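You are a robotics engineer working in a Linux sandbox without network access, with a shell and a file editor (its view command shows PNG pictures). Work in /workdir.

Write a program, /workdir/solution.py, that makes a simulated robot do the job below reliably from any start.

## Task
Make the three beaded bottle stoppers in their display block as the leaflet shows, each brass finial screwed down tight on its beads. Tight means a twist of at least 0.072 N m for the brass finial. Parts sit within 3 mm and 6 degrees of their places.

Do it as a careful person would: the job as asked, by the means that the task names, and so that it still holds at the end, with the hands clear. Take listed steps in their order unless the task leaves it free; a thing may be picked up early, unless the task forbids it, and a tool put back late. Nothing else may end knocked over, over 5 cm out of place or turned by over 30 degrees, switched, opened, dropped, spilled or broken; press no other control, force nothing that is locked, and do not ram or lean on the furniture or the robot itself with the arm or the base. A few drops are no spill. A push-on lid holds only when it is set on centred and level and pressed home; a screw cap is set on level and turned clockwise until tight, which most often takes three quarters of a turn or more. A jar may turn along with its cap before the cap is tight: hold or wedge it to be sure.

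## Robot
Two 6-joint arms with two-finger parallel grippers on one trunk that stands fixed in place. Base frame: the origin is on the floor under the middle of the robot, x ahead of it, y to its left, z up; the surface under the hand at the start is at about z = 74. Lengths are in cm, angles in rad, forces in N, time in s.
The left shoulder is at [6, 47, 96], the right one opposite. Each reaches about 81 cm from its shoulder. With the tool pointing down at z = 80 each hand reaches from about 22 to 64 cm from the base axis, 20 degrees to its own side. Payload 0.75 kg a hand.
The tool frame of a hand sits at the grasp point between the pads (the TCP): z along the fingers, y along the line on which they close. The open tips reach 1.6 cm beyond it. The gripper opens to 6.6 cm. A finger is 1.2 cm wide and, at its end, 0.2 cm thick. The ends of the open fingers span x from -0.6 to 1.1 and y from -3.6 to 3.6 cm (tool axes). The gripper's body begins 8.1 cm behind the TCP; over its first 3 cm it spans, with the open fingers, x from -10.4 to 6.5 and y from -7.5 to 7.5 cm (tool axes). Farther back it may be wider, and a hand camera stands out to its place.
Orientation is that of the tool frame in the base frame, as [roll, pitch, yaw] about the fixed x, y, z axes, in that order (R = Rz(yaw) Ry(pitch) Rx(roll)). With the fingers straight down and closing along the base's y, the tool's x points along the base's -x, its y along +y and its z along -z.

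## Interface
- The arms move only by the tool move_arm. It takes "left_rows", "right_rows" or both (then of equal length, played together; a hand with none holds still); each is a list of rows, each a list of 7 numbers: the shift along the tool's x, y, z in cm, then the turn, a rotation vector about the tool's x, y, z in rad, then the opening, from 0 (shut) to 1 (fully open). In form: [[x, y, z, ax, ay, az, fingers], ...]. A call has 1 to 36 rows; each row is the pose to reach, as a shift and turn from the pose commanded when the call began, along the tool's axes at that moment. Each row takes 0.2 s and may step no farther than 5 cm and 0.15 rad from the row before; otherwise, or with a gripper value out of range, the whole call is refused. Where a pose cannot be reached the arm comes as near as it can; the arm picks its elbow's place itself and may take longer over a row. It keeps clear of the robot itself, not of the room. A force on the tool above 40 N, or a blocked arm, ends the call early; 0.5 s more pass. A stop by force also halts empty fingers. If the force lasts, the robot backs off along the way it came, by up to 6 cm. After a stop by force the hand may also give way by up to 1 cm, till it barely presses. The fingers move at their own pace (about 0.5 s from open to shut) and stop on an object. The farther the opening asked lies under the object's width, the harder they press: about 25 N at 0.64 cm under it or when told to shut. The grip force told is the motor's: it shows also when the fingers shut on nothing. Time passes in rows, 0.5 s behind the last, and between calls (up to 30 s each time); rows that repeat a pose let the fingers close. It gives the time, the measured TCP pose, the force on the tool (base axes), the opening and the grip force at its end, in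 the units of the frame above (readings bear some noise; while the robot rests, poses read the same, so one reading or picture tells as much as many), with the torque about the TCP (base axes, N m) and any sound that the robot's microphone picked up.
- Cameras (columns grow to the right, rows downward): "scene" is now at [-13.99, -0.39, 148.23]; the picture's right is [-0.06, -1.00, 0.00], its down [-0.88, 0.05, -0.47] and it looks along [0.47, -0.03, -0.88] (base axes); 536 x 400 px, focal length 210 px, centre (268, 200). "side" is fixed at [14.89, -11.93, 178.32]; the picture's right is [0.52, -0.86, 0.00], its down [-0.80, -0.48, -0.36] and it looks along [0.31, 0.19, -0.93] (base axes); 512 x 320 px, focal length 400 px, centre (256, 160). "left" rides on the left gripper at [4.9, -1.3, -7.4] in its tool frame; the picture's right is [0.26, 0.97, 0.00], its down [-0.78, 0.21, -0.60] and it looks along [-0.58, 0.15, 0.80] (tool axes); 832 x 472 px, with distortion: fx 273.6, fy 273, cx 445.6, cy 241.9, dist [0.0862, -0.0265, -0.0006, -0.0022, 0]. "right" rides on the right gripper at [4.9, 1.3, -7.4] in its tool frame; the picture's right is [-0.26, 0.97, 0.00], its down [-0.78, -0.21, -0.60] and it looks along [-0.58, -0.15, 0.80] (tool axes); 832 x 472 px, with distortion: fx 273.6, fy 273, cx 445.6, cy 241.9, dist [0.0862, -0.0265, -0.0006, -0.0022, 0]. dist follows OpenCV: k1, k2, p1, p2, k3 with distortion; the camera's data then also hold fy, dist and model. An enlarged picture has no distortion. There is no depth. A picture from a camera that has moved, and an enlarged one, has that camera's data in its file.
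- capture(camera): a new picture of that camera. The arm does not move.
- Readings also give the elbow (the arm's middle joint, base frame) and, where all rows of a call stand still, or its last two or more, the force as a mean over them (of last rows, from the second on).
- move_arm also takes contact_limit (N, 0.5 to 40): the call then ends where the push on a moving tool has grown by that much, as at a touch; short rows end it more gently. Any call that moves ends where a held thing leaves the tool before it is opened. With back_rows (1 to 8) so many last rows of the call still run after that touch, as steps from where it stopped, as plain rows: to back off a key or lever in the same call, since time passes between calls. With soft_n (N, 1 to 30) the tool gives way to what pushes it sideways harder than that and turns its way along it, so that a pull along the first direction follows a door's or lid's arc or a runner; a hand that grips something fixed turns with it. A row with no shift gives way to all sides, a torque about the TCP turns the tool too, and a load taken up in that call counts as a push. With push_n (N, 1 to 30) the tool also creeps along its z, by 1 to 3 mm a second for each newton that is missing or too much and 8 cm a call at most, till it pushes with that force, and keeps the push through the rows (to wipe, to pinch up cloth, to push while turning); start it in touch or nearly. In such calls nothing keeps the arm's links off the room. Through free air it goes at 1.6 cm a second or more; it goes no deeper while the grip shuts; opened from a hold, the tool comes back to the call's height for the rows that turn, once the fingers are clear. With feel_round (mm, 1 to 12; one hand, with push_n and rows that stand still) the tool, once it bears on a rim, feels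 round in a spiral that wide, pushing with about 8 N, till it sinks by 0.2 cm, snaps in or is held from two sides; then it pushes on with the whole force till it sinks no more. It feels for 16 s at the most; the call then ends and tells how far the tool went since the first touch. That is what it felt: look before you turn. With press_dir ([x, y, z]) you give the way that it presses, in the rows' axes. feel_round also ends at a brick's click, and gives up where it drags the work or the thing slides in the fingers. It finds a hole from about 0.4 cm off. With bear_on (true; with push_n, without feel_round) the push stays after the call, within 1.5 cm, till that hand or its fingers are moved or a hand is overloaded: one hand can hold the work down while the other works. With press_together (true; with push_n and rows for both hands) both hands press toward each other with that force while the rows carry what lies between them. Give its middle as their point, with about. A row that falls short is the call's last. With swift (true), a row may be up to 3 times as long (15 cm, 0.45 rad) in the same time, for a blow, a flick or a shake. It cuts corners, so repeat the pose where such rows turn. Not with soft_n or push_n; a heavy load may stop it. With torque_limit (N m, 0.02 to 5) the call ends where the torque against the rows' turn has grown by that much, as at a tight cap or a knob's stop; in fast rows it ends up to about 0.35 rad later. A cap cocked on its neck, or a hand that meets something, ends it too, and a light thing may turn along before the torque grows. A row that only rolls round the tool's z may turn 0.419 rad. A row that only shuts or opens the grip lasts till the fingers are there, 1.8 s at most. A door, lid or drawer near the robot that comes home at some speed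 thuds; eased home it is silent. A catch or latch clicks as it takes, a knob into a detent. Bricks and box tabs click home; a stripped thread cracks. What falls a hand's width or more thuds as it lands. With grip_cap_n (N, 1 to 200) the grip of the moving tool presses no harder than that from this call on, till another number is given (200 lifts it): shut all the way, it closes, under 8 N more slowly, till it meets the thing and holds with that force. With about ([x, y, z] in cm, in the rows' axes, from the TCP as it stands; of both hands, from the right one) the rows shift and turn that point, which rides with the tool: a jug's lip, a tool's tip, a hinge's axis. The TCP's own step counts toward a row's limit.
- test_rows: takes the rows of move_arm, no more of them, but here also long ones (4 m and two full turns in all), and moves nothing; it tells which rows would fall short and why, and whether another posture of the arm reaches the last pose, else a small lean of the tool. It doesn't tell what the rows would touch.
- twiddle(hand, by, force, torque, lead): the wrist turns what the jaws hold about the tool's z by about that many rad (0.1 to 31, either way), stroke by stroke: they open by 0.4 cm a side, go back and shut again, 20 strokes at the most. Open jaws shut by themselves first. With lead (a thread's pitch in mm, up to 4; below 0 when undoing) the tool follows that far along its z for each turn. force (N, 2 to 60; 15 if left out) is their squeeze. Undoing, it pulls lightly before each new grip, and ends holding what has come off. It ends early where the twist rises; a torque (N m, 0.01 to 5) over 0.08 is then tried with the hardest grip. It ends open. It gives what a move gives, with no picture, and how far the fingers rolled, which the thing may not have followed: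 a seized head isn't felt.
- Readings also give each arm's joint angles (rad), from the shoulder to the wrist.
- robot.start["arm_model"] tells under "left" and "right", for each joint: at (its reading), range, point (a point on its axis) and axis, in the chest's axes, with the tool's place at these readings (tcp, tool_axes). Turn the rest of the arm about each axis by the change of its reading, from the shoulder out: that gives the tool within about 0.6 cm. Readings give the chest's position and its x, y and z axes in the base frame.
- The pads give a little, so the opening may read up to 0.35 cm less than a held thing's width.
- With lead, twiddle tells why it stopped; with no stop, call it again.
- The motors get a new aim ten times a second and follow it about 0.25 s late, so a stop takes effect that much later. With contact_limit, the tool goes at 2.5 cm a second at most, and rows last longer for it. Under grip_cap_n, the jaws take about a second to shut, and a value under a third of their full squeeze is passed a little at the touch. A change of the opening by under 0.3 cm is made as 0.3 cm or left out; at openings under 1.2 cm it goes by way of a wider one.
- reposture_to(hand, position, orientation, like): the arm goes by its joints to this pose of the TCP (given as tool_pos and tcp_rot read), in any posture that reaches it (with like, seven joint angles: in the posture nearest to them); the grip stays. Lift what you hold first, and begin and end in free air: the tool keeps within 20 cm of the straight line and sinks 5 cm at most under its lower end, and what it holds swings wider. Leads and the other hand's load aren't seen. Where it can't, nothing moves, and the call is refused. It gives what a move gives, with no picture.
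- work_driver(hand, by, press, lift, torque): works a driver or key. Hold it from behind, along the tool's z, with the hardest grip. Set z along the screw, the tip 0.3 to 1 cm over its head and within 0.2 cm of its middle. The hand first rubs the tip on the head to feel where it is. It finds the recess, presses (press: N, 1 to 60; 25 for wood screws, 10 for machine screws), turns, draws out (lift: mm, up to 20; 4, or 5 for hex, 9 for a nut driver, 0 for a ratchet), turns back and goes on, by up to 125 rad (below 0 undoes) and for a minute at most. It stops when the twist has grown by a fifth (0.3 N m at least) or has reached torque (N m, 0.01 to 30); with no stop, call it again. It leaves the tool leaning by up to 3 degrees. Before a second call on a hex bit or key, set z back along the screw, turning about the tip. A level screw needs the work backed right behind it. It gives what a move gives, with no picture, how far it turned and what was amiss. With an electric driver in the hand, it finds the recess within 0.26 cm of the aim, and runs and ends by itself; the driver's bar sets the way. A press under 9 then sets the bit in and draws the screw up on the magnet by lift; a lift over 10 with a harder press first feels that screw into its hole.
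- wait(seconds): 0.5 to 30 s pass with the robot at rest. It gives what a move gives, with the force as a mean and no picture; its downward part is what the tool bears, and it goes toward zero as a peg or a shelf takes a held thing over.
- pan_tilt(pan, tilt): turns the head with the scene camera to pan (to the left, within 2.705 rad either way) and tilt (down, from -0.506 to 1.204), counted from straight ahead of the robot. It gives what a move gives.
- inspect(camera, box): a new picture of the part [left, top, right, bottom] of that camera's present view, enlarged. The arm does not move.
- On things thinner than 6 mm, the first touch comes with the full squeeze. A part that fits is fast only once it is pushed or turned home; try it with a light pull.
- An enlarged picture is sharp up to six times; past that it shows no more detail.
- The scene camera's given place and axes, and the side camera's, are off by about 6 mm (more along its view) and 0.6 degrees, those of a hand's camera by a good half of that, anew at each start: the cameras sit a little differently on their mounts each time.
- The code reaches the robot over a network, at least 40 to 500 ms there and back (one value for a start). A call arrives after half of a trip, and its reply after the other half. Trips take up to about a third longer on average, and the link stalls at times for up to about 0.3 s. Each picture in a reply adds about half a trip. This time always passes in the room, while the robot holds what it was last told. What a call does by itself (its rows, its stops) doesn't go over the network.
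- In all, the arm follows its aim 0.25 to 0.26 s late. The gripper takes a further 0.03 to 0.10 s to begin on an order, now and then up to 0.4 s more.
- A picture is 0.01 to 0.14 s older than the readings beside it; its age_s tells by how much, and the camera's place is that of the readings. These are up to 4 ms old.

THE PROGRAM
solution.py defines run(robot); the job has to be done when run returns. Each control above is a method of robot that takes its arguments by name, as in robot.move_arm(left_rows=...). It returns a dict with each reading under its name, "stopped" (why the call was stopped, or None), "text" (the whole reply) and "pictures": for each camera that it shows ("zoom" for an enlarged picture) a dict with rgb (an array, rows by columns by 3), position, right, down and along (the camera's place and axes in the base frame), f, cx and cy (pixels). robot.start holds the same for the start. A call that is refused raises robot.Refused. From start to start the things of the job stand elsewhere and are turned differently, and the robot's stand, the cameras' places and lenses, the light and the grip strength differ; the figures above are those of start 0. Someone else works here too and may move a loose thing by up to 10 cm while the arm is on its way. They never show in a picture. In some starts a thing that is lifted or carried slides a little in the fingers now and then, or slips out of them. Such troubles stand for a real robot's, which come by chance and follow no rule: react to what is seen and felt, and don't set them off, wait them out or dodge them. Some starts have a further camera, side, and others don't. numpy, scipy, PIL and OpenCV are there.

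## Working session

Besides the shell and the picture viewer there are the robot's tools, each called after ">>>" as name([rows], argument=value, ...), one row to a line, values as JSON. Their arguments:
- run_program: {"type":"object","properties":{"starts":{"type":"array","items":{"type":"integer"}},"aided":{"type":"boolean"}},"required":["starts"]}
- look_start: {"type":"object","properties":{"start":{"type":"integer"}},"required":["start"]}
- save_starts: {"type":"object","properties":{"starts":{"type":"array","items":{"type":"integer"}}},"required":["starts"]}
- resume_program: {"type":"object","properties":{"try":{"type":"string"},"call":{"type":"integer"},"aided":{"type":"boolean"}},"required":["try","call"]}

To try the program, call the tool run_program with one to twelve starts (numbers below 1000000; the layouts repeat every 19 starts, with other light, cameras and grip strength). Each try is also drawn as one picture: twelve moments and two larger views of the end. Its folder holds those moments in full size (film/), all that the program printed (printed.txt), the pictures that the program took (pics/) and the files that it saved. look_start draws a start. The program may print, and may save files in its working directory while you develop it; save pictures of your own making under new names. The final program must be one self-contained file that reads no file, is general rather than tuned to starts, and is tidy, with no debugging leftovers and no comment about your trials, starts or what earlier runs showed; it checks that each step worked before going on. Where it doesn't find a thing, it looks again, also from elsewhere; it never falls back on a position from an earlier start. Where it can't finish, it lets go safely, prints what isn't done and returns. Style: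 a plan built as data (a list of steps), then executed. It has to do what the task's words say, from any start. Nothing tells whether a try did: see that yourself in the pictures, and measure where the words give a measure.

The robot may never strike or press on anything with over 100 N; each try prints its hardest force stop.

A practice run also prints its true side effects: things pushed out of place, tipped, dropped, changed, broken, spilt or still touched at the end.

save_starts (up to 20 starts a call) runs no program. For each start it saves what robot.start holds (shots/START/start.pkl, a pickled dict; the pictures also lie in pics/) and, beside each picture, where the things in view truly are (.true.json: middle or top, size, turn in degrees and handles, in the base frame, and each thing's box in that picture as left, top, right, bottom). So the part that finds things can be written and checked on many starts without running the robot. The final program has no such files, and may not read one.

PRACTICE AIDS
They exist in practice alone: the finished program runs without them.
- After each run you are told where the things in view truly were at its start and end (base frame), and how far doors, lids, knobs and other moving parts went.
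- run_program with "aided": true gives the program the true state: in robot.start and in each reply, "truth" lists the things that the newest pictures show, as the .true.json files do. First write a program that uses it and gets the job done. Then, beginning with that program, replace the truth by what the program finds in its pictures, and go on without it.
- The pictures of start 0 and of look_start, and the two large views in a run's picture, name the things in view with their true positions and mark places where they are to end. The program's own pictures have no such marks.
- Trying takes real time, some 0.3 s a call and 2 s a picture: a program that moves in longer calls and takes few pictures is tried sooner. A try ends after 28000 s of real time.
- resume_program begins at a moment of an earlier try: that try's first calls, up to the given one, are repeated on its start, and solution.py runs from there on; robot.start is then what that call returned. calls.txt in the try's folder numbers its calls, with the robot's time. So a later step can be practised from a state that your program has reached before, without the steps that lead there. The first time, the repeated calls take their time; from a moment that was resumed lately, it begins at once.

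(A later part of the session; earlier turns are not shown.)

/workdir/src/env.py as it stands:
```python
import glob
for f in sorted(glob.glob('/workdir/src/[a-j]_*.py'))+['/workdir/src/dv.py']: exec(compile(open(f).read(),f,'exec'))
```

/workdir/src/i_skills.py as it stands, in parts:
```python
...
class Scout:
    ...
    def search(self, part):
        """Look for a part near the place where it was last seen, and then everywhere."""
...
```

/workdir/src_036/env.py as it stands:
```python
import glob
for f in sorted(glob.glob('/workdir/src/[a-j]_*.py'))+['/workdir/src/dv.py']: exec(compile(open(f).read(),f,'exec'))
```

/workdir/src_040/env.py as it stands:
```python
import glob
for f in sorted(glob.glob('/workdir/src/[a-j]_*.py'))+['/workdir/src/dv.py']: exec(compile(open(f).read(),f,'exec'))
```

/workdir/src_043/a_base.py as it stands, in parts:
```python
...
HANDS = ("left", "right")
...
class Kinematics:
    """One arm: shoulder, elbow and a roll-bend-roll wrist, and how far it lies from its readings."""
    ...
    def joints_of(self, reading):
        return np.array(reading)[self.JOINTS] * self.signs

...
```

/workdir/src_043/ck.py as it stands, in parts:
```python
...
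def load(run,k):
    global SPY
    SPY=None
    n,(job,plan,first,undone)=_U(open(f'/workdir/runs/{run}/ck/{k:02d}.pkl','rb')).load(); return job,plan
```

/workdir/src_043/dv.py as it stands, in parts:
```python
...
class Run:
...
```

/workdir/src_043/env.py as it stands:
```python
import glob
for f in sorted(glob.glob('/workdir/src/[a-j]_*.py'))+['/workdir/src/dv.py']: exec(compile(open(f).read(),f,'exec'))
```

View /tmp/s.png

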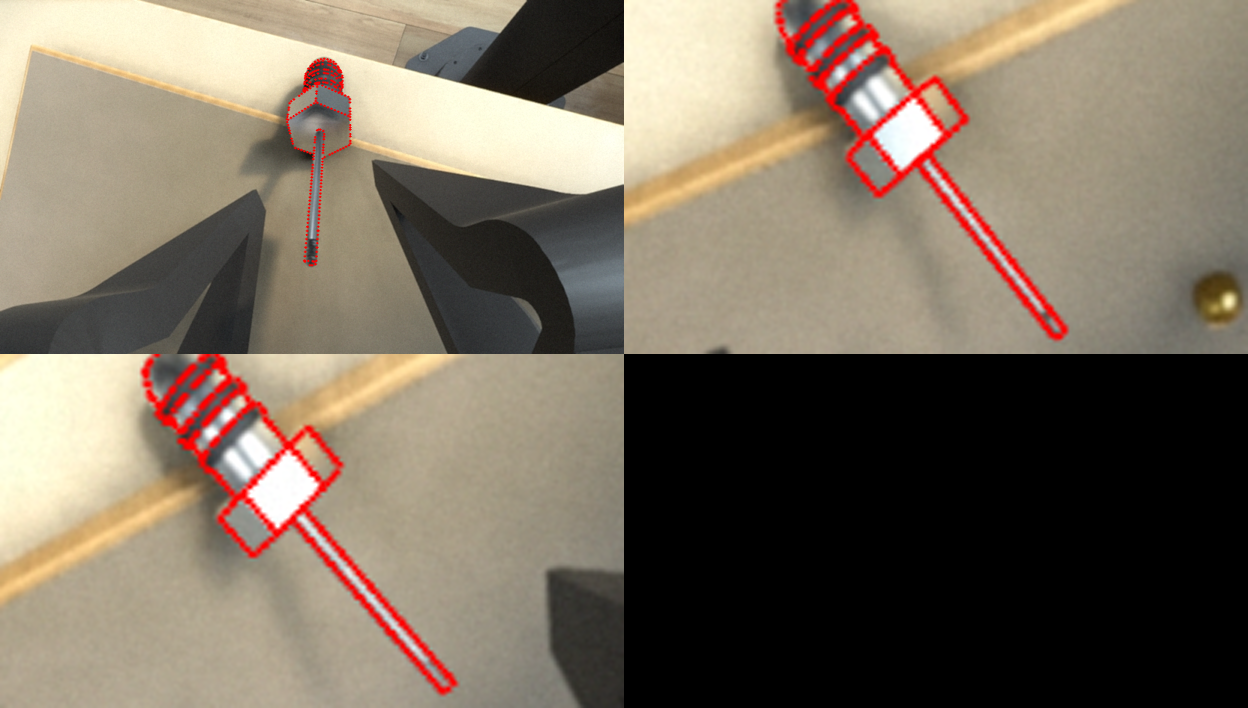

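```bash
cd /workdir; awk '/STEP 10/,/STEP 11/' runs/046_start86/log.txt | cut -c1-220 | head -14; grep -B3 -A3 '!!' runs/046_start87/log.txt | cut -c1-220 | head -50; cd src; cat > t54.py <<'EOF'
exec(open('/workdir/src/env.py').read())
R=Run(sys.argv[1])
for n in range(int(sys.argv[2]),int(sys.argv[3])):
    name,k,r=R.log[n]
    h='left' if ('left_rows' in k or k.get('hand')=='left' or k.get('camera')=='left') else 'right'
    if h+'_tool_pos' in r: print(n,name,h,len(k.get(h+'_rows',[])),r['clock'],r[h+'_tool_pos'],R.K[h].joints_of(r[h+'_joint angles']),r[h+'_opening'],r[h+'_force'],r['stopped'])
    else: print(n,name)
print(R.K['left'].limits.T)
EOF
python3 t54.py 046_start86 450 462 | cut -c1-220
```

```text
 444  776.4 ==== STEP 10 put on the pink barrel (left stopper) cpu 177
 444  776.4 way pink barrel L(-75,30) >(-45,30)
 447  785.0 examine pink barrel [(0.13, 'pink cube'), (0.58, 'pink barrel')] [30.46 37.41 76.12] [ 0.03 -0.03 -0.01] [0. 0. 1.]
 447  785.0 way pink barrel L(-75,30) >(-45,30)
 451  791.3 gripped pink barrel 1.57 [0.16 0.15 0.94] [0.22 0.   0.95]
 453  795.5    !! ["left hand out of reach, approached as far as the arm can: row 9 (row 9: the arm can't take that pose from this posture; short by 1.5 cm and 0.035 rad)"]
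 453  795.5 TROUBLE put on the pink barrel (left stopper) reposture_to was refused: it found no way there; nothing moved 
 455  799.2 way pink barrel L(-75,30) >(-45,30)
 457  805.1    !! stopped: stopped in row 2 (left hand): the force on the tool passed its limit at 40 N (the readings are from after the stop); the commanded pose is now the measured one
 459  807.2 way pink barrel L(-75,30) >(-105,30)
 464  815.9 way pink barrel L(-105,30) >(-15,30)
 466  818.4 examine pink barrel [(0.23, 'pink cube'), (0.74, 'pink barrel')] [33.79  0.64 76.06] [-0.2  -0.11 -0.04] [0. 0. 1.]
 466  818.4 way pink barrel L(-105,30) >(-90,30)
 469  824.8 gripped pink barrel 1.57 [0.27 0.03 0.94] [0.22 0.   0.95]
 567  989.4 examine brass finial [(0.84, 'brass finial'), (0.72, 'brass finial')] [39.15 -5.93 75.94] [ 0.01 -0.03 -0.01] [0. 0. 1.]
 567  989.4 way brass finial L(-60,30) >(-45,30)
 569  993.9 gripped brass finial 1.48 [ 0.23 -0.17  1.19] [0.22 0.   1.08]
 571  997.7    !! stopped: stopped in row 5 (left hand): the held thing left the tool; the commanded pose is now the measured one
 571  997.7 TROUBLE put on the brass finial (left stopper) the left arm stopped: stopped in row 5 (left hand): the held thing left the tool; the commanded pose is now the measured one 
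 572  998.7 way brass finial R(90,40) >(60,40)
 577 1013.4 examine brass finial [(0.62, 'brass finial'), (0.74, 'brass finial')] [ 30.7  -27.6   76.07] [ 0.   -0.04  0.11] [0. 0. 1.]
--
 819 1471.9    confirm 0.72 [ 0.06  0.01 -0.03]  | true [52.1, -6.0, 81.5] yaw -46.0 tilt 0
 819 1471.9 ==== STEP 14 put on the pink cube (right stopper) cpu 254
 819 1471.9 way pink cube L(17,50) >(-17,50)
 822 1483.8    !! ["left hand out of reach, approached as far as the arm can: row 11 (row 11: the arm can't take that pose from this posture; short by 1.7 cm and 0.105 rad)"]
 824 1485.5 examine pink cube [(0.79, 'pink cube')] [48.18 34.9  75.94] [0.25 0.09 0.07] [0. 0. 1.]
 824 1485.5 way pink cube L(106,50) >(-17,50)
 827 1496.7 examine pink cube [(0.78, 'pink cube')] [47.96 34.81 75.91] [-0.22 -0.08 -0.03] [0. 0. 1.]
--
 926 1718.8 examine brass finial [(0.67, 'brass finial')] [33.38 11.74 75.78] [-0.09  0.11 -0.03] [0.47 0.88 0.  ]
 926 1718.8 way brass finial L(62,-35) >@33,12(-75,50) R(60,30) >(45,30)
 929 1738.1 gripped brass finial 1.44 [0.21 0.06 1.1 ] [0.22 0.   1.08]
 931 1741.9    !! stopped: stopped in row 7 (left hand): the held thing left the tool; the commanded pose is now the measured one
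 931 1741.9 TROUBLE put on the brass finial (right stopper) the left arm stopped: stopped in row 7 (left hand): the held thing left the tool; the commanded pose is now the measured one 
 945 1763.5 spot? [26.5  5.  74.7] 0.57 ['brass', 'yellow'] {'round': 0.38, 'finial': 0.51}
 945 1763.5 spot? [53.75 -1.5  80.1 ] 0.25 ['brass', 'white', 'yellow'] {'barrel': 0.19, 'round': 0.21, 'finial': 0.19}
450 move_arm left 2 790.3 [30.12, 38.11, 76.81] [ 0.01  0.27  2.6   1.83 -0.5  -0.63] 2.99 [0.0, 0.0, 1.0] None
451 move_arm left 1 791.3 [30.05, 38.11, 76.77] [ 0.01  0.27  2.6   1.84 -0.5  -0.63] 1.57 [0.5, 0.8, 1.3] None
452 move_arm left 5 793.0 [30.11, 38.07, 79.71] [ 0.01  0.14  2.6   2.06 -0.55 -0.89] 1.57 [0.5, -1.1, -2.6] None
453 move_arm left 19 795.5 [53.81, 32.67, 86.03] [-0.29  0.34  2.05  1.33  0.   -0.67] 1.57 [-3.4, 1.1, 1.1] None
454 move_arm left 1 796.4 [53.84, 32.68, 86.04] [-0.29  0.34  2.05  1.34  0.   -0.67] 1.57 [-1.9, 1.1, 2.0] None
455 move_arm left 7 799.2 [58.78, 56.98, 89.82] [ 0.35  0.41  2.    0.98 -0.56  0.4 ] 1.57 [-2.1, -1.9, 1.1] None
456 move_arm left 20 804.0 [35.62, 15.2, 77.73] [-0.98  0.52  2.32 -0.64 -0.63  0.7 ] 1.57 [-1.0, 1.2, 0.6] None
457 move_arm left 6 805.1 [35.94, 15.19, 76.9] [-0.98  0.56  2.3  -0.62 -0.64  0.69] 1.57 [0.4, 0.1, 1.7] stopped in row 2 (left hand): the force on the tool passed its limit at 40 N (the readings are from after the stop
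458 move_arm left 1 805.9 [35.94, 15.19, 76.9] [-0.98  0.56  2.3  -0.62 -0.64  0.69] 1.57 [1.7, -0.8, 0.9] None
459 move_arm left 3 807.2 [35.79, 15.0, 79.09] [-0.98  0.48  2.31 -0.68 -0.59  0.75] 1.57 [1.1, -1.7, -3.6] None
460 move_arm left 13 810.5 [33.64, 1.44, 80.45] [-0.87  0.67  1.53 -0.63  0.75  1.33] 1.57 [-2.7, 2.9, 0.7] None
461 move_arm left 4 811.9 [33.71, 1.31, 77.8] [-0.87  0.73  1.53 -0.67  0.71  1.38] 1.57 [-1.2, 1.6, 1.4] None
[[-3.05 -1.82  0.03 -3.05 -1.83 -3.05]
 [ 3.05  1.22  3.11  3.05  2.2   3.05]]
```

```bash
cd /workdir/src; cat > t55.py <<'EOF'
exec(open('/workdir/src/env.py').read())
import re
for d in sorted(glob.glob('/workdir/runs/046*')+glob.glob('/workdir/runs/038*')):
    L=pickle.load(open(d+'/spy.pkl','rb'))['log']; st=L[0][2]
    K={h:Kinematics(st['arm_model'][h],np.array(st['chest position'])) for h in HANDS}; q={h:K[h].joints_of(st[h+'_joint angles']) for h in HANDS}; cross=[]
    for n,(name,k,r) in enumerate(L):
        if name in('move_arm','reposture_to'):
            h='left' if 'left_rows' in k or k.get('hand')=='left' else 'right'
            q1=K[h].joints_of(r[h+'_joint angles'])
            if name=='move_arm' and q1[4]*q[h][4]<0: cross.append(n)
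            if 'out of reach' in r['text']:
                print('  ',d[-11:],n,len(k[h+'_rows']),q[h],q1,re.search(r'row \d+.*?\)',r['text'])[0][-45:],'next',L[n+1][0],L[n+2][0])
                if n==453: print(r['text'][:700])
            q[h]=q1
    print(d[-11:],'crossings',len(cross),'repost',sum(e[0]=='reposture_to' for e in L))
EOF
python3 t55.py | cut -c1-700
```

```text
038_start57 crossings 8 repost 2
038_start58 crossings 8 repost 2
038_start60 crossings 10 repost 2
038_start63 crossings 10 repost 2
038_start64 crossings 12 repost 2
038_start65 crossings 14 repost 2
038_start66 crossings 18 repost 2
038_start72 crossings 12 repost 2
038_start74 crossings 8 repost 2
   046_start78 201 20 [ 0.88  0.88  1.57  0.95 -0.81 -0.59] [ 0.35  0.25  1.94  0.8  -0.01 -0.89]  this posture; short by 1.8 cm and 0.035 rad) next move_arm reposture_to
046_start78 crossings 7 repost 3
046_start80 crossings 16 repost 2
046_start81 crossings 10 repost 2
   046_start86 453 19 [ 0.01  0.14  2.6   2.06 -0.55 -0.89] [-0.29  0.34  2.05  1.33  0.   -0.67]  this posture; short by 1.5 cm and 0.035 rad) next move_arm move_arm
clock: 795.5
left_tool_pos: [53.81, 32.67, 86.03]
left_tcp_rot: [2.613, 0.571, 2.026]
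left_force: [-3.4, 1.1, 1.1]
left_wrist_torque: [-0.09, -0.01, -0.05]
left_opening: 1.57
left_finger_force: 30.5
left_joint angles: [0.291, 0.337, 0.0, 2.047, -1.335, 0.0, 0.67]
left_elbow: [20.92, 42.5, 122.31]
left hand out of reach, approached as far as the arm can: row 9 (row 9: the arm can't take that pose from this posture; short by 1.5 cm and 0.035 rad)
right_tool_pos: [31.98, -40.96, 102.48]
right_tcp_rot: [-3.079, 0.986, -1.955]
right_force: [-0.5, -0.6, 0.6]
right_wrist_torque: [0.01, 0.01, -0.01]
right_opening: 6.58
right_finger_force: 0.1
right_joint angles: [-0.445, -0.417, 0.0, 2.414, 1.031, 1
   046_start86 688 19 [ 0.46 -0.41  2.41 -1.01  1.37  1.84] [-0.14  0.31  2.19 -0.07  0.02  0.36]  this posture; short by 1.7 cm and 0.052 rad) next reposture_to inspect
046_start86 crossings 10 repost 3
   046_start87 822 16 [ 0.47 -0.41  2.42 -1.08  1.33  1.92] [-0.24  0.15  2.32 -1.48  0.03  1.21]  this posture; short by 1.7 cm and 0.105 rad) next reposture_to inspect
046_start87 crossings 9 repost 3
046_start88 crossings 10 repost 2
046_start89 crossings 2 repost 2
046_start90 crossings 10 repost 2
046_start91 crossings 10 repost 2
046_start92 crossings 4 repost 2
046_start93 crossings 12 repost 2
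046_start94 crossings 10 repost 2
```

```bash
cd /workdir; grep -B12 -A6 'TROUBLE' runs/046_start87/log.txt | grep -v "turn \|base\|part \|change" | cut -c1-200 | head -14; python3 src/t54.py 046_start87 214 226 | cut -c1-200; echo; grep -B12 -A12 'TROUBLE.*lie in' runs/046_start88/log.txt | cut -c1-200; echo; grep -B12 -A6 'TROUBLE.*closer' runs/046_start80/log.txt | cut -c1-200
```

```text
 214  368.3    watch gap 0.49 followed -5 [0.11 0.06 0.55]  | true [52.0, 1.0, 87.4] yaw 13.0 tilt 0 stem [52.0, 1.0, 81.5] yaw -84.0 tilt 0
 214  368.3   stroke 105 stage 1 followed -5 spare 1440
 216  371.8    hold 1.52 0.04
 217  376.3    half 1.52  | true [52.0, 1.0, 87.4] yaw -93.0 tilt 0 stem [52.1, 1.0, 81.5] yaw -81.0 tilt 0
 220  381.3    watch gap 0.47 followed -3 [0.14 0.   0.55]  | true [52.1, 1.0, 87.4] yaw -93.0 tilt 0 stem [52.1, 1.0, 81.5] yaw -81.0 tilt 0
 220  381.3   stroke 105 stage 1 followed -3 spare 1440
 223  385.9 TROUBLE screw down the brass finial (middle stopper) the left hand does not get to its place 
 225  388.3 swings [('l', [90, 82, 82]), ('l', [82, 45, 82]), ('l', [90, 82, 45]), ('l', [105, 105, 105]), ('l', [90, 90, 105]), ('l', [105, 105, 90]), ('l', [45, 38, 45]), ('l', [45, 45, 38]), ('r', 
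 228  393.6    watch gap 0.46 followed 1 [0.07 0.03 0.54]  | true [52.1, 1.0, 87.4] yaw -93.0 tilt 0 stem [52.1, 1.0, 81.5] yaw -81.0 tilt 0
--
 560  974.8    miss [-0.05 -0.01 -0.99]  | true [52.0, 8.0, 86.7] yaw 96.0 tilt 1 stem [52.0, 8.0, 81.5] yaw -77.0 tilt 0
 561  977.4    lowered [-0.   -0.01 -0.19] [-0.4, 0.0, 1.4]
 565  980.0    confirm 0.62 [0.   0.03 0.07]  | true [52.1, 8.0, 85.3] yaw 96.0 tilt 0 stem [52.0, 8.0, 81.5] yaw -77.0 tilt 0
 565  980.0 ==== STEP 11 put on the brass finial (left stopper) cpu 201
214 inspect
215 move_arm left 2 370.6 [51.25, 0.53, 88.41] [-0.98  1.06  0.55  0.65  1.29 -1.38] 2.89 [1.8, -1.7, 0.7] None
216 move_arm left 1 371.8 [51.26, 0.53, 88.39] [-0.98  1.06  0.55  0.66  1.29 -1.38] 1.52 [-0.7, 0.1, 0.9] None
217 move_arm left 19 376.3 [52.16, 1.42, 88.94] [-0.62  0.87  0.93 -0.69  0.98  1.21] 1.52 [5.9, -5.6, -0.2] None
218 move_arm left 1 377.4 [52.15, 1.47, 88.75] [-0.62  0.87  0.93 -0.69  0.97  1.21] 2.92 [5.1, -4.3, 0.1] None
219 move_arm left 15 381.3 [51.36, 0.67, 88.39] [-0.98  1.06  0.55  0.65  1.3  -1.37] 2.92 [-5.1, 7.4, 0.1] None
220 inspect
221 move_arm left 2 383.6 [51.38, 0.53, 88.13] [-0.98  1.07  0.55  0.66  1.29 -1.38] 2.92 [1.4, -2.0, 0.3] None
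222 move_arm left 2 384.7 [51.3, 0.53, 88.7] [-0.98  1.06  0.55  0.66  1.3  -1.37] 2.92 [-0.6, -0.6, -1.6] None
223 move_arm left 2 385.9 [51.09, 0.73, 87.53] [-0.98  1.06  0.58  0.65  1.28 -1.38] 2.92 [1.9, -3.6, 1.4] None
224 move_arm left 1 386.8 [51.14, 0.7, 87.48] [-0.98  1.06  0.59  0.66  1.28 -1.39] 3.71 [2.8, -3.1, 0.5] None
225 move_arm left 4 388.3 [49.27, 0.25, 89.78] [-1.01  1.    0.63  0.66  1.32 -1.4 ] 3.71 [4.4, -7.6, 0.1] None
[[-3.05 -1.82  0.03 -3.05 -1.83 -3.05]
 [ 3.05  1.22  3.11  3.05  2.2   3.05]]

 885 1732.3 way white barrel L(0,20) >(-30,20)
 889 1739.2 gripped white barrel 1.65 [0.05 0.07 0.92] [0.22 0.   0.95]
 893 1745.0    base [(0.6, array([0.15, 0.12, 0.15])), (0.49, array([-0.06, -0.14,  0.11]))]
 893 1745.0    part 0.28 [-1.57 -0.09 -0.03 -0.15  0.11  0.16]
 893 1745.0    base [(0.6, array([0.15, 0.12, 0.15])), (0.47, array([0.16, 0.13, 0.13]))]
 893 1745.0    part 0.26 [-5.24  6.06 -0.24 -0.15  0.09  0.14]
 894 1747.9    above [ 0.03  0.03 -0.07]  | true [52.6, 14.0, 88.2] yaw -3.0 tilt 1 stem [52.1, 14.1, 81.5] yaw -105.0 tilt 0
 895 1749.7    lowered [ 0.23 -0.16  0.89] [0.3, -0.9, 11.8]
 898 1751.2    base [(0.6, array([0.19, 0.05, 0.2 ])), (0.43, array([-0.  , -0.24,  0.12]))]
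 898 1751.2    part 0.23 [-0.4  -0.63  0.03  0.04 -0.02 -0.05]
 898 1751.2    base [(0.6, array([0.19, 0.05, 0.2 ])), (0.45, array([ 0.11, -0.19,  0.3 ]))]
 898 1751.2    part 0.26 [ 2.69 12.99  1.29 -0.19  0.01  0.1 ]
 898 1751.2 TROUBLE put on the white barrel (right stopper) the white barrel does not lie in the hand as it should 
 900 1755.0 way white barrel L(0,20) >(-60,20)
 905 1763.9 way white barrel L(-60,20) >(-30,20)
 907 1766.0 examine white barrel [(0.35, 'white barrel')] [34.16  0.03 76.2 ] [0.1  0.1  0.01] [0. 0. 1.]
 907 1766.0 TROUBLE put on the white barrel (right stopper) the white barrel is not where it was 
 920 1789.4 spot? [63.25 23.75 74.99] 0.44 ['brass', 'white', 'yellow'] {'finial': 0.12, 'round': 0.14, 'barrel': 0.12}
 920 1789.4 spot? [65.5  24.5  74.99] 0.4 ['white'] {'round': 0.08, 'barrel': 0.05}
 920 1789.4 spot? [34.25  0.   76.19] 0.29 ['white'] {'round': 0.41, 'barrel': 0.45}
 920 1789.4 spot? [55.   22.   80.39] 0.24 ['white'] {'round': 0.36, 'barrel': 0.14}
 920 1789.4 way white barrel L(-75,20) >(-75,20)
 923 1807.1 examine white barrel [(0.66, 'white barrel')] [34.3  -0.2  76.27] [-0.06 -0.02  0.09] [0. 0. 1.]
 923 1807.1 way white barrel L(-75,20) >(-45,20)
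 928 1815.6 gripped white barrel 1.68 [ 0.31 -0.01  0.97] [0.22 0.   0.95]

 746 1450.2 ==== STEP 15 put on the blue round (right stopper) cpu 236
 746 1450.2 way blue round L(-30,50) >(-30,50)
 749 1461.5 examine blue round [(0.8, 'blue round')] [44.76 19.8  76.02] [-0.06  0.18 -0.16] [0. 0. 1.]
 749 1461.5 way blue round L(-30,15) >@34,12(-45,15) R(60,30) >(45,30)
 751 1470.8 examine blue round [(0.79, 'blue round')] [44.79 19.76 76.06] [ 0.04 -0.04  0.03] [0. 0. 1.]
 751 1470.8 way blue round L(-30,50) >(-30,50)
 753 1477.1 examine blue round [(0.84, 'blue round')] [44.96 19.72 75.98] [ 0.17 -0.04 -0.07] [0. 0. 1.]
 753 1477.1 way blue round L(-30,10) >@34,12(-45,10) R(60,30) >(45,30)
 755 1486.3 examine blue round [(0.77, 'blue round')] [44.78 19.75 76.06] [-0.18  0.04  0.07] [0. 0. 1.]
 755 1486.3 way blue round L(-30,50) >(-30,50)
 757 1492.8 examine blue round [(0.85, 'blue round')] [44.97 19.69 75.99] [ 0.19 -0.07 -0.06] [0. 0. 1.]
 757 1492.8 way blue round L(-30,15) >@34,12(-45,15) R(60,30) >(45,30)
 757 1492.8 TROUBLE put on the blue round (right stopper) no grip on the blue round holds up to a closer look 
 757 1492.8 way blue round L(-45,15) >@34,12(-45,15) R(60,30) >(45,30)
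 759 1506.8 examine blue round [(0.77, 'blue round')] [44.81 19.71 76.04] [-0.16  0.02  0.04] [0. 0. 1.]
 759 1506.8 way blue round L(-30,50) >(-30,50)
 761 1513.8 examine blue round [(0.78, 'blue round')] [44.79 19.77 76.03] [-0.03  0.06 -0.01] [0. 0. 1.]
 761 1513.8 way blue round L(-30,50) >(-30,50)
 763 1520.2 gripped blue round 2.05 [0.25 0.06 1.01] [0.22 0.   0.95]
```

```bash
cd /workdir; awk '/design/,/STEP 2/' runs/046_start78/log.txt | grep -v "spot?\|base\|part " | cut -c1-180 | head -60
```

```text
  84  111.9 design [['teal cube', 'white round', 'pink barrel'], ['purple cube', 'yellow round', 'teal barrel'], ['pink cube', 'blue round', 'white barrel']] block [57.2  -4.47 79.
  84  111.9    teal cube (array([54.46, 27.6 , 76.01]), array([0., 0., 1.]))
  84  111.9    purple cube (array([37.49, 30.78, 76.16]), array([0., 0., 1.]))
  84  111.9    pink cube (array([37.36, 10.38, 76.12]), array([0., 0., 1.]))
  84  111.9    white round (array([43.57,  4.57, 76.  ]), array([0., 0., 1.]))
  84  111.9    yellow round (array([37.53, 21.93, 76.13]), array([0., 0., 1.]))
  84  111.9    blue round (array([37.08,  1.4 , 76.11]), array([0., 0., 1.]))
  84  111.9    pink barrel (array([45.88, 31.39, 76.01]), array([0., 0., 1.]))
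  84  111.9    teal barrel (array([56.08,  9.46, 75.98]), array([0., 0., 1.]))
  84  111.9    white barrel (array([46.51, -0.75, 75.99]), array([0., 0., 1.]))
  84  111.9    steel stem None
  84  111.9    brass finial (array([ 53.04, -18.45,  75.98]), array([0., 0., 1.]))
  84  111.9    steel stem (array([ 56.97, -35.93,  76.14]), array([ 1., -0.,  0.]))
  84  111.9    brass finial (array([ 40.48, -13.13,  76.04]), array([0., 0., 1.]))
  84  111.9    steel stem (array([ 57.01, -29.69,  76.19]), array([ 1.  , -0.01,  0.01]))
  84  111.9    brass finial (array([ 65.23, -24.26,  75.87]), array([0., 0., 1.]))
  84  111.9 ==== STEP 0 make room cpu 85
 166  255.2 block [0, 0.16, 0.78, 0.16]
 166  255.2 stem? [ 55.75 -35.25  76.37] 0.65 [ 57.01 -35.92  76.13] [ 1.   -0.    0.01]
 166  255.2 stem? [ 54.5  -29.25  76.37] 0.64 [ 56.98 -29.73  76.23] [ 1. -0. -0.]
 166  255.2 stem? [ 54.25 -17.5   76.37] 0.19 [ 57.04 -16.47  76.41] [0.88 0.44 0.2 ]
 166  255.2 stem? [ 55.   -15.    80.56] 0.17 [ 56.07 -12.84  80.72] [0.32 0.94 0.12]
 166  255.2 stem? [55.75  6.5  80.56] 0.11 [56.6   7.01 80.61] [0.9  0.43 0.04]
 166  255.2 stem? [ 56.   -13.    80.56] 0.21 [ 57.15 -10.5   80.63] [ 0.14  0.99 -0.03]
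 166  255.2 stem? [55.5   5.   80.56] 0.16 [56.35  2.82 80.7 ] [ 0.35 -0.94 -0.02]
 166  255.2 stem? [ 57.25 -35.    76.37] 0.43 [ 56.93 -35.75  76.27] [ 1. -0. -0.]
 166  255.2 TROUBLE make room there is no way to move the steel stem 
 178  305.2 stem? [ 54.5  -17.75  76.37] 0.16 [ 55.38 -15.28  76.53] [0.44 0.89 0.08]
 178  305.2 stem? [ 56.   -14.75  80.56] 0.15 [ 56.18 -12.16  80.56] [0.09 1.   0.04]
 178  305.2 stem? [ 56.   -13.25  80.56] 0.21 [ 57.31 -10.89  80.65] [0.16 0.99 0.02]
 178  305.2 stem? [ 54.   -23.5   76.37] 0.6 [ 57.05 -23.47  76.2 ] [ 1.   -0.01  0.  ]
 178  305.2 ==== STEP 1 put on the steel stem (middle stopper) cpu 147
 178  305.2 way steel stem R(0,-15) >(15,74)
 180  323.8 examine steel stem [(0.73, 'steel stem')] [ 56.94 -35.93  76.25] [-0.07 -0.01  0.12] [ 1.   -0.01  0.01]
 180  323.8 way steel stem R(-1,-15) >(15,74)
 183  328.6 gripped steel stem 2.9 [-1.09 -0.02  0.37] [-1.08  0.    0.33]
 192  342.0    above [ 0.04 -0.16 -0.1 ]  | true [56.9, -3.8, 85.1] yaw -73.0 tilt 1
 193  343.6    lowered [-0.05 -0.01 -0.19] [-2.3, -3.0, 1.6]
 195  343.6    miss [ 0.02 -0.06 -1.08]  | true [56.9, -4.0, 83.6] yaw -73.0 tilt 1
 196  346.3    lowered [-0.08 -0.02 -0.17] [-4.2, -3.5, 1.2]
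 200  349.0    confirm 0.71 [ 0.06 -0.06 -0.07]  | true [57.0, -4.0, 81.5] yaw -73.0 tilt 0
 200  349.0 ==== STEP 2 put on the purple cube (middle stopper) cpu 159
```

```bash
cd /workdir/src; wc -l *.py | grep -E '^ +[0-9]+ [a-j]_'; cat mk.sh; cat a_base.py
```

```text
   276 a_base.py
   117 b_calib.py
   153 c_shapes.py
   145 d_fit.py
   213 e_room.py
   153 f_cell.py
   242 g_sight.py
   174 h_planner.py
   545 i_skills.py
   115 j_plan.py
cd /workdir/src; cat a_base.py b_calib.py c_shapes.py d_fit.py e_room.py f_cell.py $(ls g_*.py h_*.py i_*.py j_*.py 2>/dev/null) "$@" > ../solution.py
"""Assemble three beaded bottle stoppers in their display block.

Lengths are in cm, angles in rad and forces in N, all in the robot's base frame.
"""
import heapq
import itertools
from contextlib import suppress
from dataclasses import dataclass, field

import cv2
import numpy as np
from scipy.optimize import linear_sum_assignment
from scipy.spatial import ConvexHull
from scipy.spatial.transform import Rotation

HANDS = ("left", "right")
EX, EY, UP = np.eye(3)
DEG = np.pi / 180
FULL_OPEN = 6.6
TABLE_HEIGHT = 74.0


class Trouble(Exception):
    """A step did not go as planned."""


class Astray(Trouble):
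    """The block, or what stands in it, is not where it was."""


# ------------------------------------------------------------------ geometry

def norm(v):
    return np.sqrt(np.square(v).sum(-1))


def unit(v):
    return np.asarray(v, float) / np.maximum(norm(v), 1e-12)[..., None]


def spin(vector):
    """Rotation matrix of a rotation vector."""
    return cv2.Rodrigues(np.asarray(vector, float))[0]


def spin_of(matrix):
    """Rotation vector of a rotation matrix."""
    return Rotation.from_matrix(matrix).as_rotvec()


def about(axis, angles):
    """Rotation matrices about the base axis with that index."""
    i, j = (axis + 1) % 3, (axis + 2) % 3
    matrix = np.zeros(np.shape(angles) + (3, 3))
    matrix[..., axis, axis] = 1
    matrix[..., i, i] = matrix[..., j, j] = np.cos(angles)
    matrix[..., j, i] = np.sin(angles)
    matrix[..., i, j] = -np.sin(angles)
    return matrix


def angle_between(a, b):
    return np.arccos(np.clip(unit(a) @ unit(b), -1, 1))


def swing(a, b):
    """Shortest rotation that takes direction a to direction b."""
    return spin(unit(np.cross(a, b)) * angle_between(a, b))


def wrap(angle, period=2 * np.pi):
    return (angle + period / 2) % period - period / 2


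def level(heading):
    return np.array([np.cos(heading), np.sin(heading), 0.0])


def heading_of(v):
    return np.arctan2(v[1], v[0])


def aim(heading, lean):
    """Tool axes with level jaws, the fingers leaning from straight down toward a heading."""
    return about(2, heading) @ about(1, np.pi - lean)


@dataclass
class Pose:
    p: np.ndarray
    R: np.ndarray = field(default_factory=lambda: np.eye(3))

    def __matmul__(self, other):
        return Pose(self.p + self.R @ other.p, self.R @ other.R)

    @property
    def axis(self):
        return self.R[..., 2]

    def inverse(self):
        return Pose(-self.R.T @ self.p, self.R.T)

    def place(self, points):
        return np.asarray(points, float) @ self.R.T + self.p

    def local(self, points):
        return (np.asarray(points, float) - self.p) @ self.R

    def shifted(self, by):
        return Pose(self.p + by, self.R)

    def raised(self, height):
        return self.shifted(UP * height)

    def nudged(self, gap):
        """Turned on the spot and shifted, by a turn and a shift in base axes."""
        return Pose(self.p + gap[3:], spin(gap[:3]) @ self.R)

    def gap_to(self, other):
        return np.r_[spin_of(other.R @ self.R.T), other.p - self.p]

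    def toward(self, other, share):
        return self.nudged(share * self.gap_to(other))


# ---------------------------------------------------------------- kinematics

class Kinematics:
    """One arm: shoulder, elbow and a roll-bend-roll wrist, and how far it lies from its readings."""

    JOINTS = [0, 1, 3, 4, 5, 6]
    # Spread of the error terms: joint zeros, sag of four joints, camera turn and shift.
    ERROR_SPREAD = np.r_[[1.5 * DEG] * 3, [3 * DEG] * 3, [0.5 * DEG] * 4, [0.4 * DEG] * 3, [0.3] * 3]

    def __init__(self, model, chest):
        points = np.array(model["point"])[self.JOINTS] + chest
        mirror = np.sign(model["axis"][0][2])
        self.signs = np.array([mirror, 1, 1, mirror, 1, mirror])
        self.limits = np.sort(np.array(model["range"])[self.JOINTS] * self.signs[:, None])
        yaw, pitch = self.joints_of(model["at"])[:2]
        self.shoulder = points[1]
        self.upper = (points[2] - points[1]) @ about(2, yaw) @ about(1, pitch) * [1, 0, 1]
        self.fore, self.hand = norm(points[4] - points[2]), norm(np.array(model["tcp"]) + chest - points[4])
        self.reach = norm(self.upper) + self.fore
        self.errors = np.zeros(len(self.ERROR_SPREAD))

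    def joints_of(self, reading):
        return np.array(reading)[self.JOINTS] * self.signs

    def links(self, q):
        """Elbow, wrist and tool pose at one set of joint angles or at many."""
        q = np.asarray(q)
        heading = about(2, q[..., 0])
        forearm = heading @ about(1, q[..., 1] + q[..., 2])
        axes = forearm @ about(2, q[..., 3]) @ about(1, q[..., 4]) @ about(2, q[..., 5])
        elbow = self.shoulder + heading @ about(1, q[..., 1]) @ self.upper
        wrist = elbow + self.fore * forearm[..., 2]
        return elbow, wrist, Pose(wrist + self.hand * axes[..., 2], axes)

    def tool(self, q):
        return self.links(q)[2]

    def spare(self, pose):
        """How much farther the wrist could stretch than this pose needs."""
        return self.reach - norm(pose.p - self.hand * pose.axis - self.shoulder)

    def solutions(self, pose, margin=0.12):
        """The elbow-up joint angles that reach a pose, with the wrist bent either way."""
        wrist = pose.p - self.hand * pose.axis - self.shoulder
        span, upper = norm(wrist), norm(self.upper)
        if not 10 < span < self.reach:
            return []
        slope = np.arctan2(norm(wrist[:2]), wrist[2])
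        rise = np.arccos((upper ** 2 + span ** 2 - self.fore ** 2) / (2 * upper * span))
        drop = np.arccos((self.fore ** 2 + span ** 2 - upper ** 2) / (2 * self.fore * span))
        yaw, pitch = heading_of(wrist), slope - rise - np.arctan2(self.upper[0], self.upper[2])
        rest = (about(2, yaw) @ about(1, slope + drop)).T @ pose.R
        roll, twist = np.arctan2(rest[1, 2], rest[0, 2]), np.arctan2(rest[2, 1], -rest[2, 0])
        bend = np.arccos(np.clip(rest[2, 2], -1, 1))
        wrists = [(roll, bend, twist), (wrap(roll + np.pi), -bend, wrap(twist + np.pi))]
        found = [np.array([yaw, pitch, slope + drop - pitch, *angles]) for angles in wrists]
        lower, upper = self.limits.T + self.errors[:6] + margin * np.outer([1, -1], [1, 0.25, 1, 1, 1, 1])
        return [q for q in found if np.all((lower < q) & (q < upper))]

    def solve(self, pose, near, margin=0.12):
        """The solution nearest to the given angles, or None out of reach."""
        return min(self.solutions(pose, margin), key=lambda q: norm(q - near), default=None)

    def loads(self, q):
        """Gravity's torque on shoulder, elbow, forearm roll and wrist bend, in units of a usual load."""
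        elbow, wrist, tool = self.links(q)
        upper, fore, hand = elbow - self.shoulder, wrist - elbow, 8 * tool.axis
        across = about(2, q[0])[:, 1]
        bend_axis = spin(unit(fore) * q[3]) @ across
        levers = np.array([2.5 * upper + 1.5 * fore + hand, 1.5 * fore + hand, hand, hand])
        axes = np.array([across, across, unit(fore), bend_axis])
        return (axes[:, 1] * levers[:, 0] - axes[:, 0] * levers[:, 1]) / [70, 40, 8, 8]

    def bend(self, q, errors=None):
        """How far the true joint angles lie from these readings."""
        errors = self.errors if errors is None else errors
        return errors[:6] + np.r_[0, errors[6:10] * self.loads(q), 0]

    def reading_for(self, q):
        return q - self.bend(q - self.errors[:6])

    def true_camera(self, q, told, errors=None):
        errors = self.errors if errors is None else errors
        mount = Pose(errors[13:16], spin(errors[10:13])) @ self.tool(q).inverse() @ told
        return self.tool(q + self.bend(q, errors)) @ mount

    def lead(self, q, motion):
        """How far an aim must lie from the joints, against their sag and friction, to move them that way."""
        shoulder, elbow = self.loads(q)[:2]
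        sag = np.array([0, -0.5 - 14 * shoulder, -1 - 7 * elbow, 0, 0, 0])
        friction = np.array([1.5, 1 + 9.5 * abs(shoulder), 6.5 + 1.5 * abs(elbow), 3, 3, 3])
        return 1e-3 * (sag + friction * np.clip(motion / [0.001, 0.0015, 0.002, 0.003, 0.003, 0.003], -1, 1))


# ------------------------------------------------------------------- cameras

class View:
    """A picture with the camera that took it."""

    def __init__(self, picture, camera):
        self.camera, self.joints, self.fingers = camera, None, []
        self.rgb = np.ascontiguousarray(picture["rgb"], np.uint8)
        axes = np.array([picture["right"], picture["down"], picture["along"]], float).T
        self.told = self.pose = Pose(np.array(picture["position"], float), spin(spin_of(axes)))
        self.focal = np.array([picture["f"], picture.get("fy", picture["f"])], float)
        self.centre = np.array([picture["cx"], picture["cy"]], float) - 0.5
        self.lens = np.array(picture.get("dist", np.zeros(5)), float)
        self.size = np.array(self.rgb.shape[1::-1])

    @property
    def screens(self):
        """The fingers that ride in front of the camera."""
        return [(shape, self.pose @ pose) for shape, pose in self.fingers]

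    def project(self, points):
        local = self.pose.local(points)
        flat = local[..., :2] / np.maximum(local[..., 2:], 1e-3)
        if self.lens.any():
            k1, k2, p1, p2, _ = self.lens
            x, y = flat[..., 0], flat[..., 1]
            r2 = np.minimum(x * x + y * y, 3.2)
            gain = 1 + k1 * r2 + k2 * r2 * r2
            flat = np.stack([x * gain + 2 * p1 * x * y + p2 * (r2 + 2 * x * x),
                             y * gain + 2 * p2 * x * y + p1 * (r2 + 2 * y * y)], -1)
        return flat * self.focal + self.centre

    def flat(self, pixels):
        """Pixels as points on the plane one unit ahead of the camera."""
        flat = (np.asarray(pixels, float).reshape(-1, 2) - self.centre) / self.focal
        if self.lens.any():
            flat = cv2.undistortPointsIter(flat[:, None], np.eye(3), self.lens, None, None, (3, 30, 1e-9))[:, 0]
        return flat

    def shows(self, points, margin=0):
        pixels = self.project(points)
        ahead = self.pose.local(points)[..., 2] > 1
        return ahead & np.all((pixels >= margin) & (pixels < self.size - 1 - margin), axis=-1)

    def sample(self, pixels):
        columns, rows = np.clip(np.rint(pixels), 0, self.size - 1).astype(int).T
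        return self.rgb[rows, columns] + 1.0

    def scale_at(self, point):
        """Pixels per cm at that point."""
        return self.focal[0] / self.pose.local(point)[..., 2]


def meet(origins, rays):
    """The point nearest to all the rays."""
    across = np.eye(3) - rays[:, :, None] * rays[:, None, :]
    return np.linalg.solve(across.sum(0) + 1e-9 * np.eye(3), np.einsum("nij,nj->i", across, origins))
```

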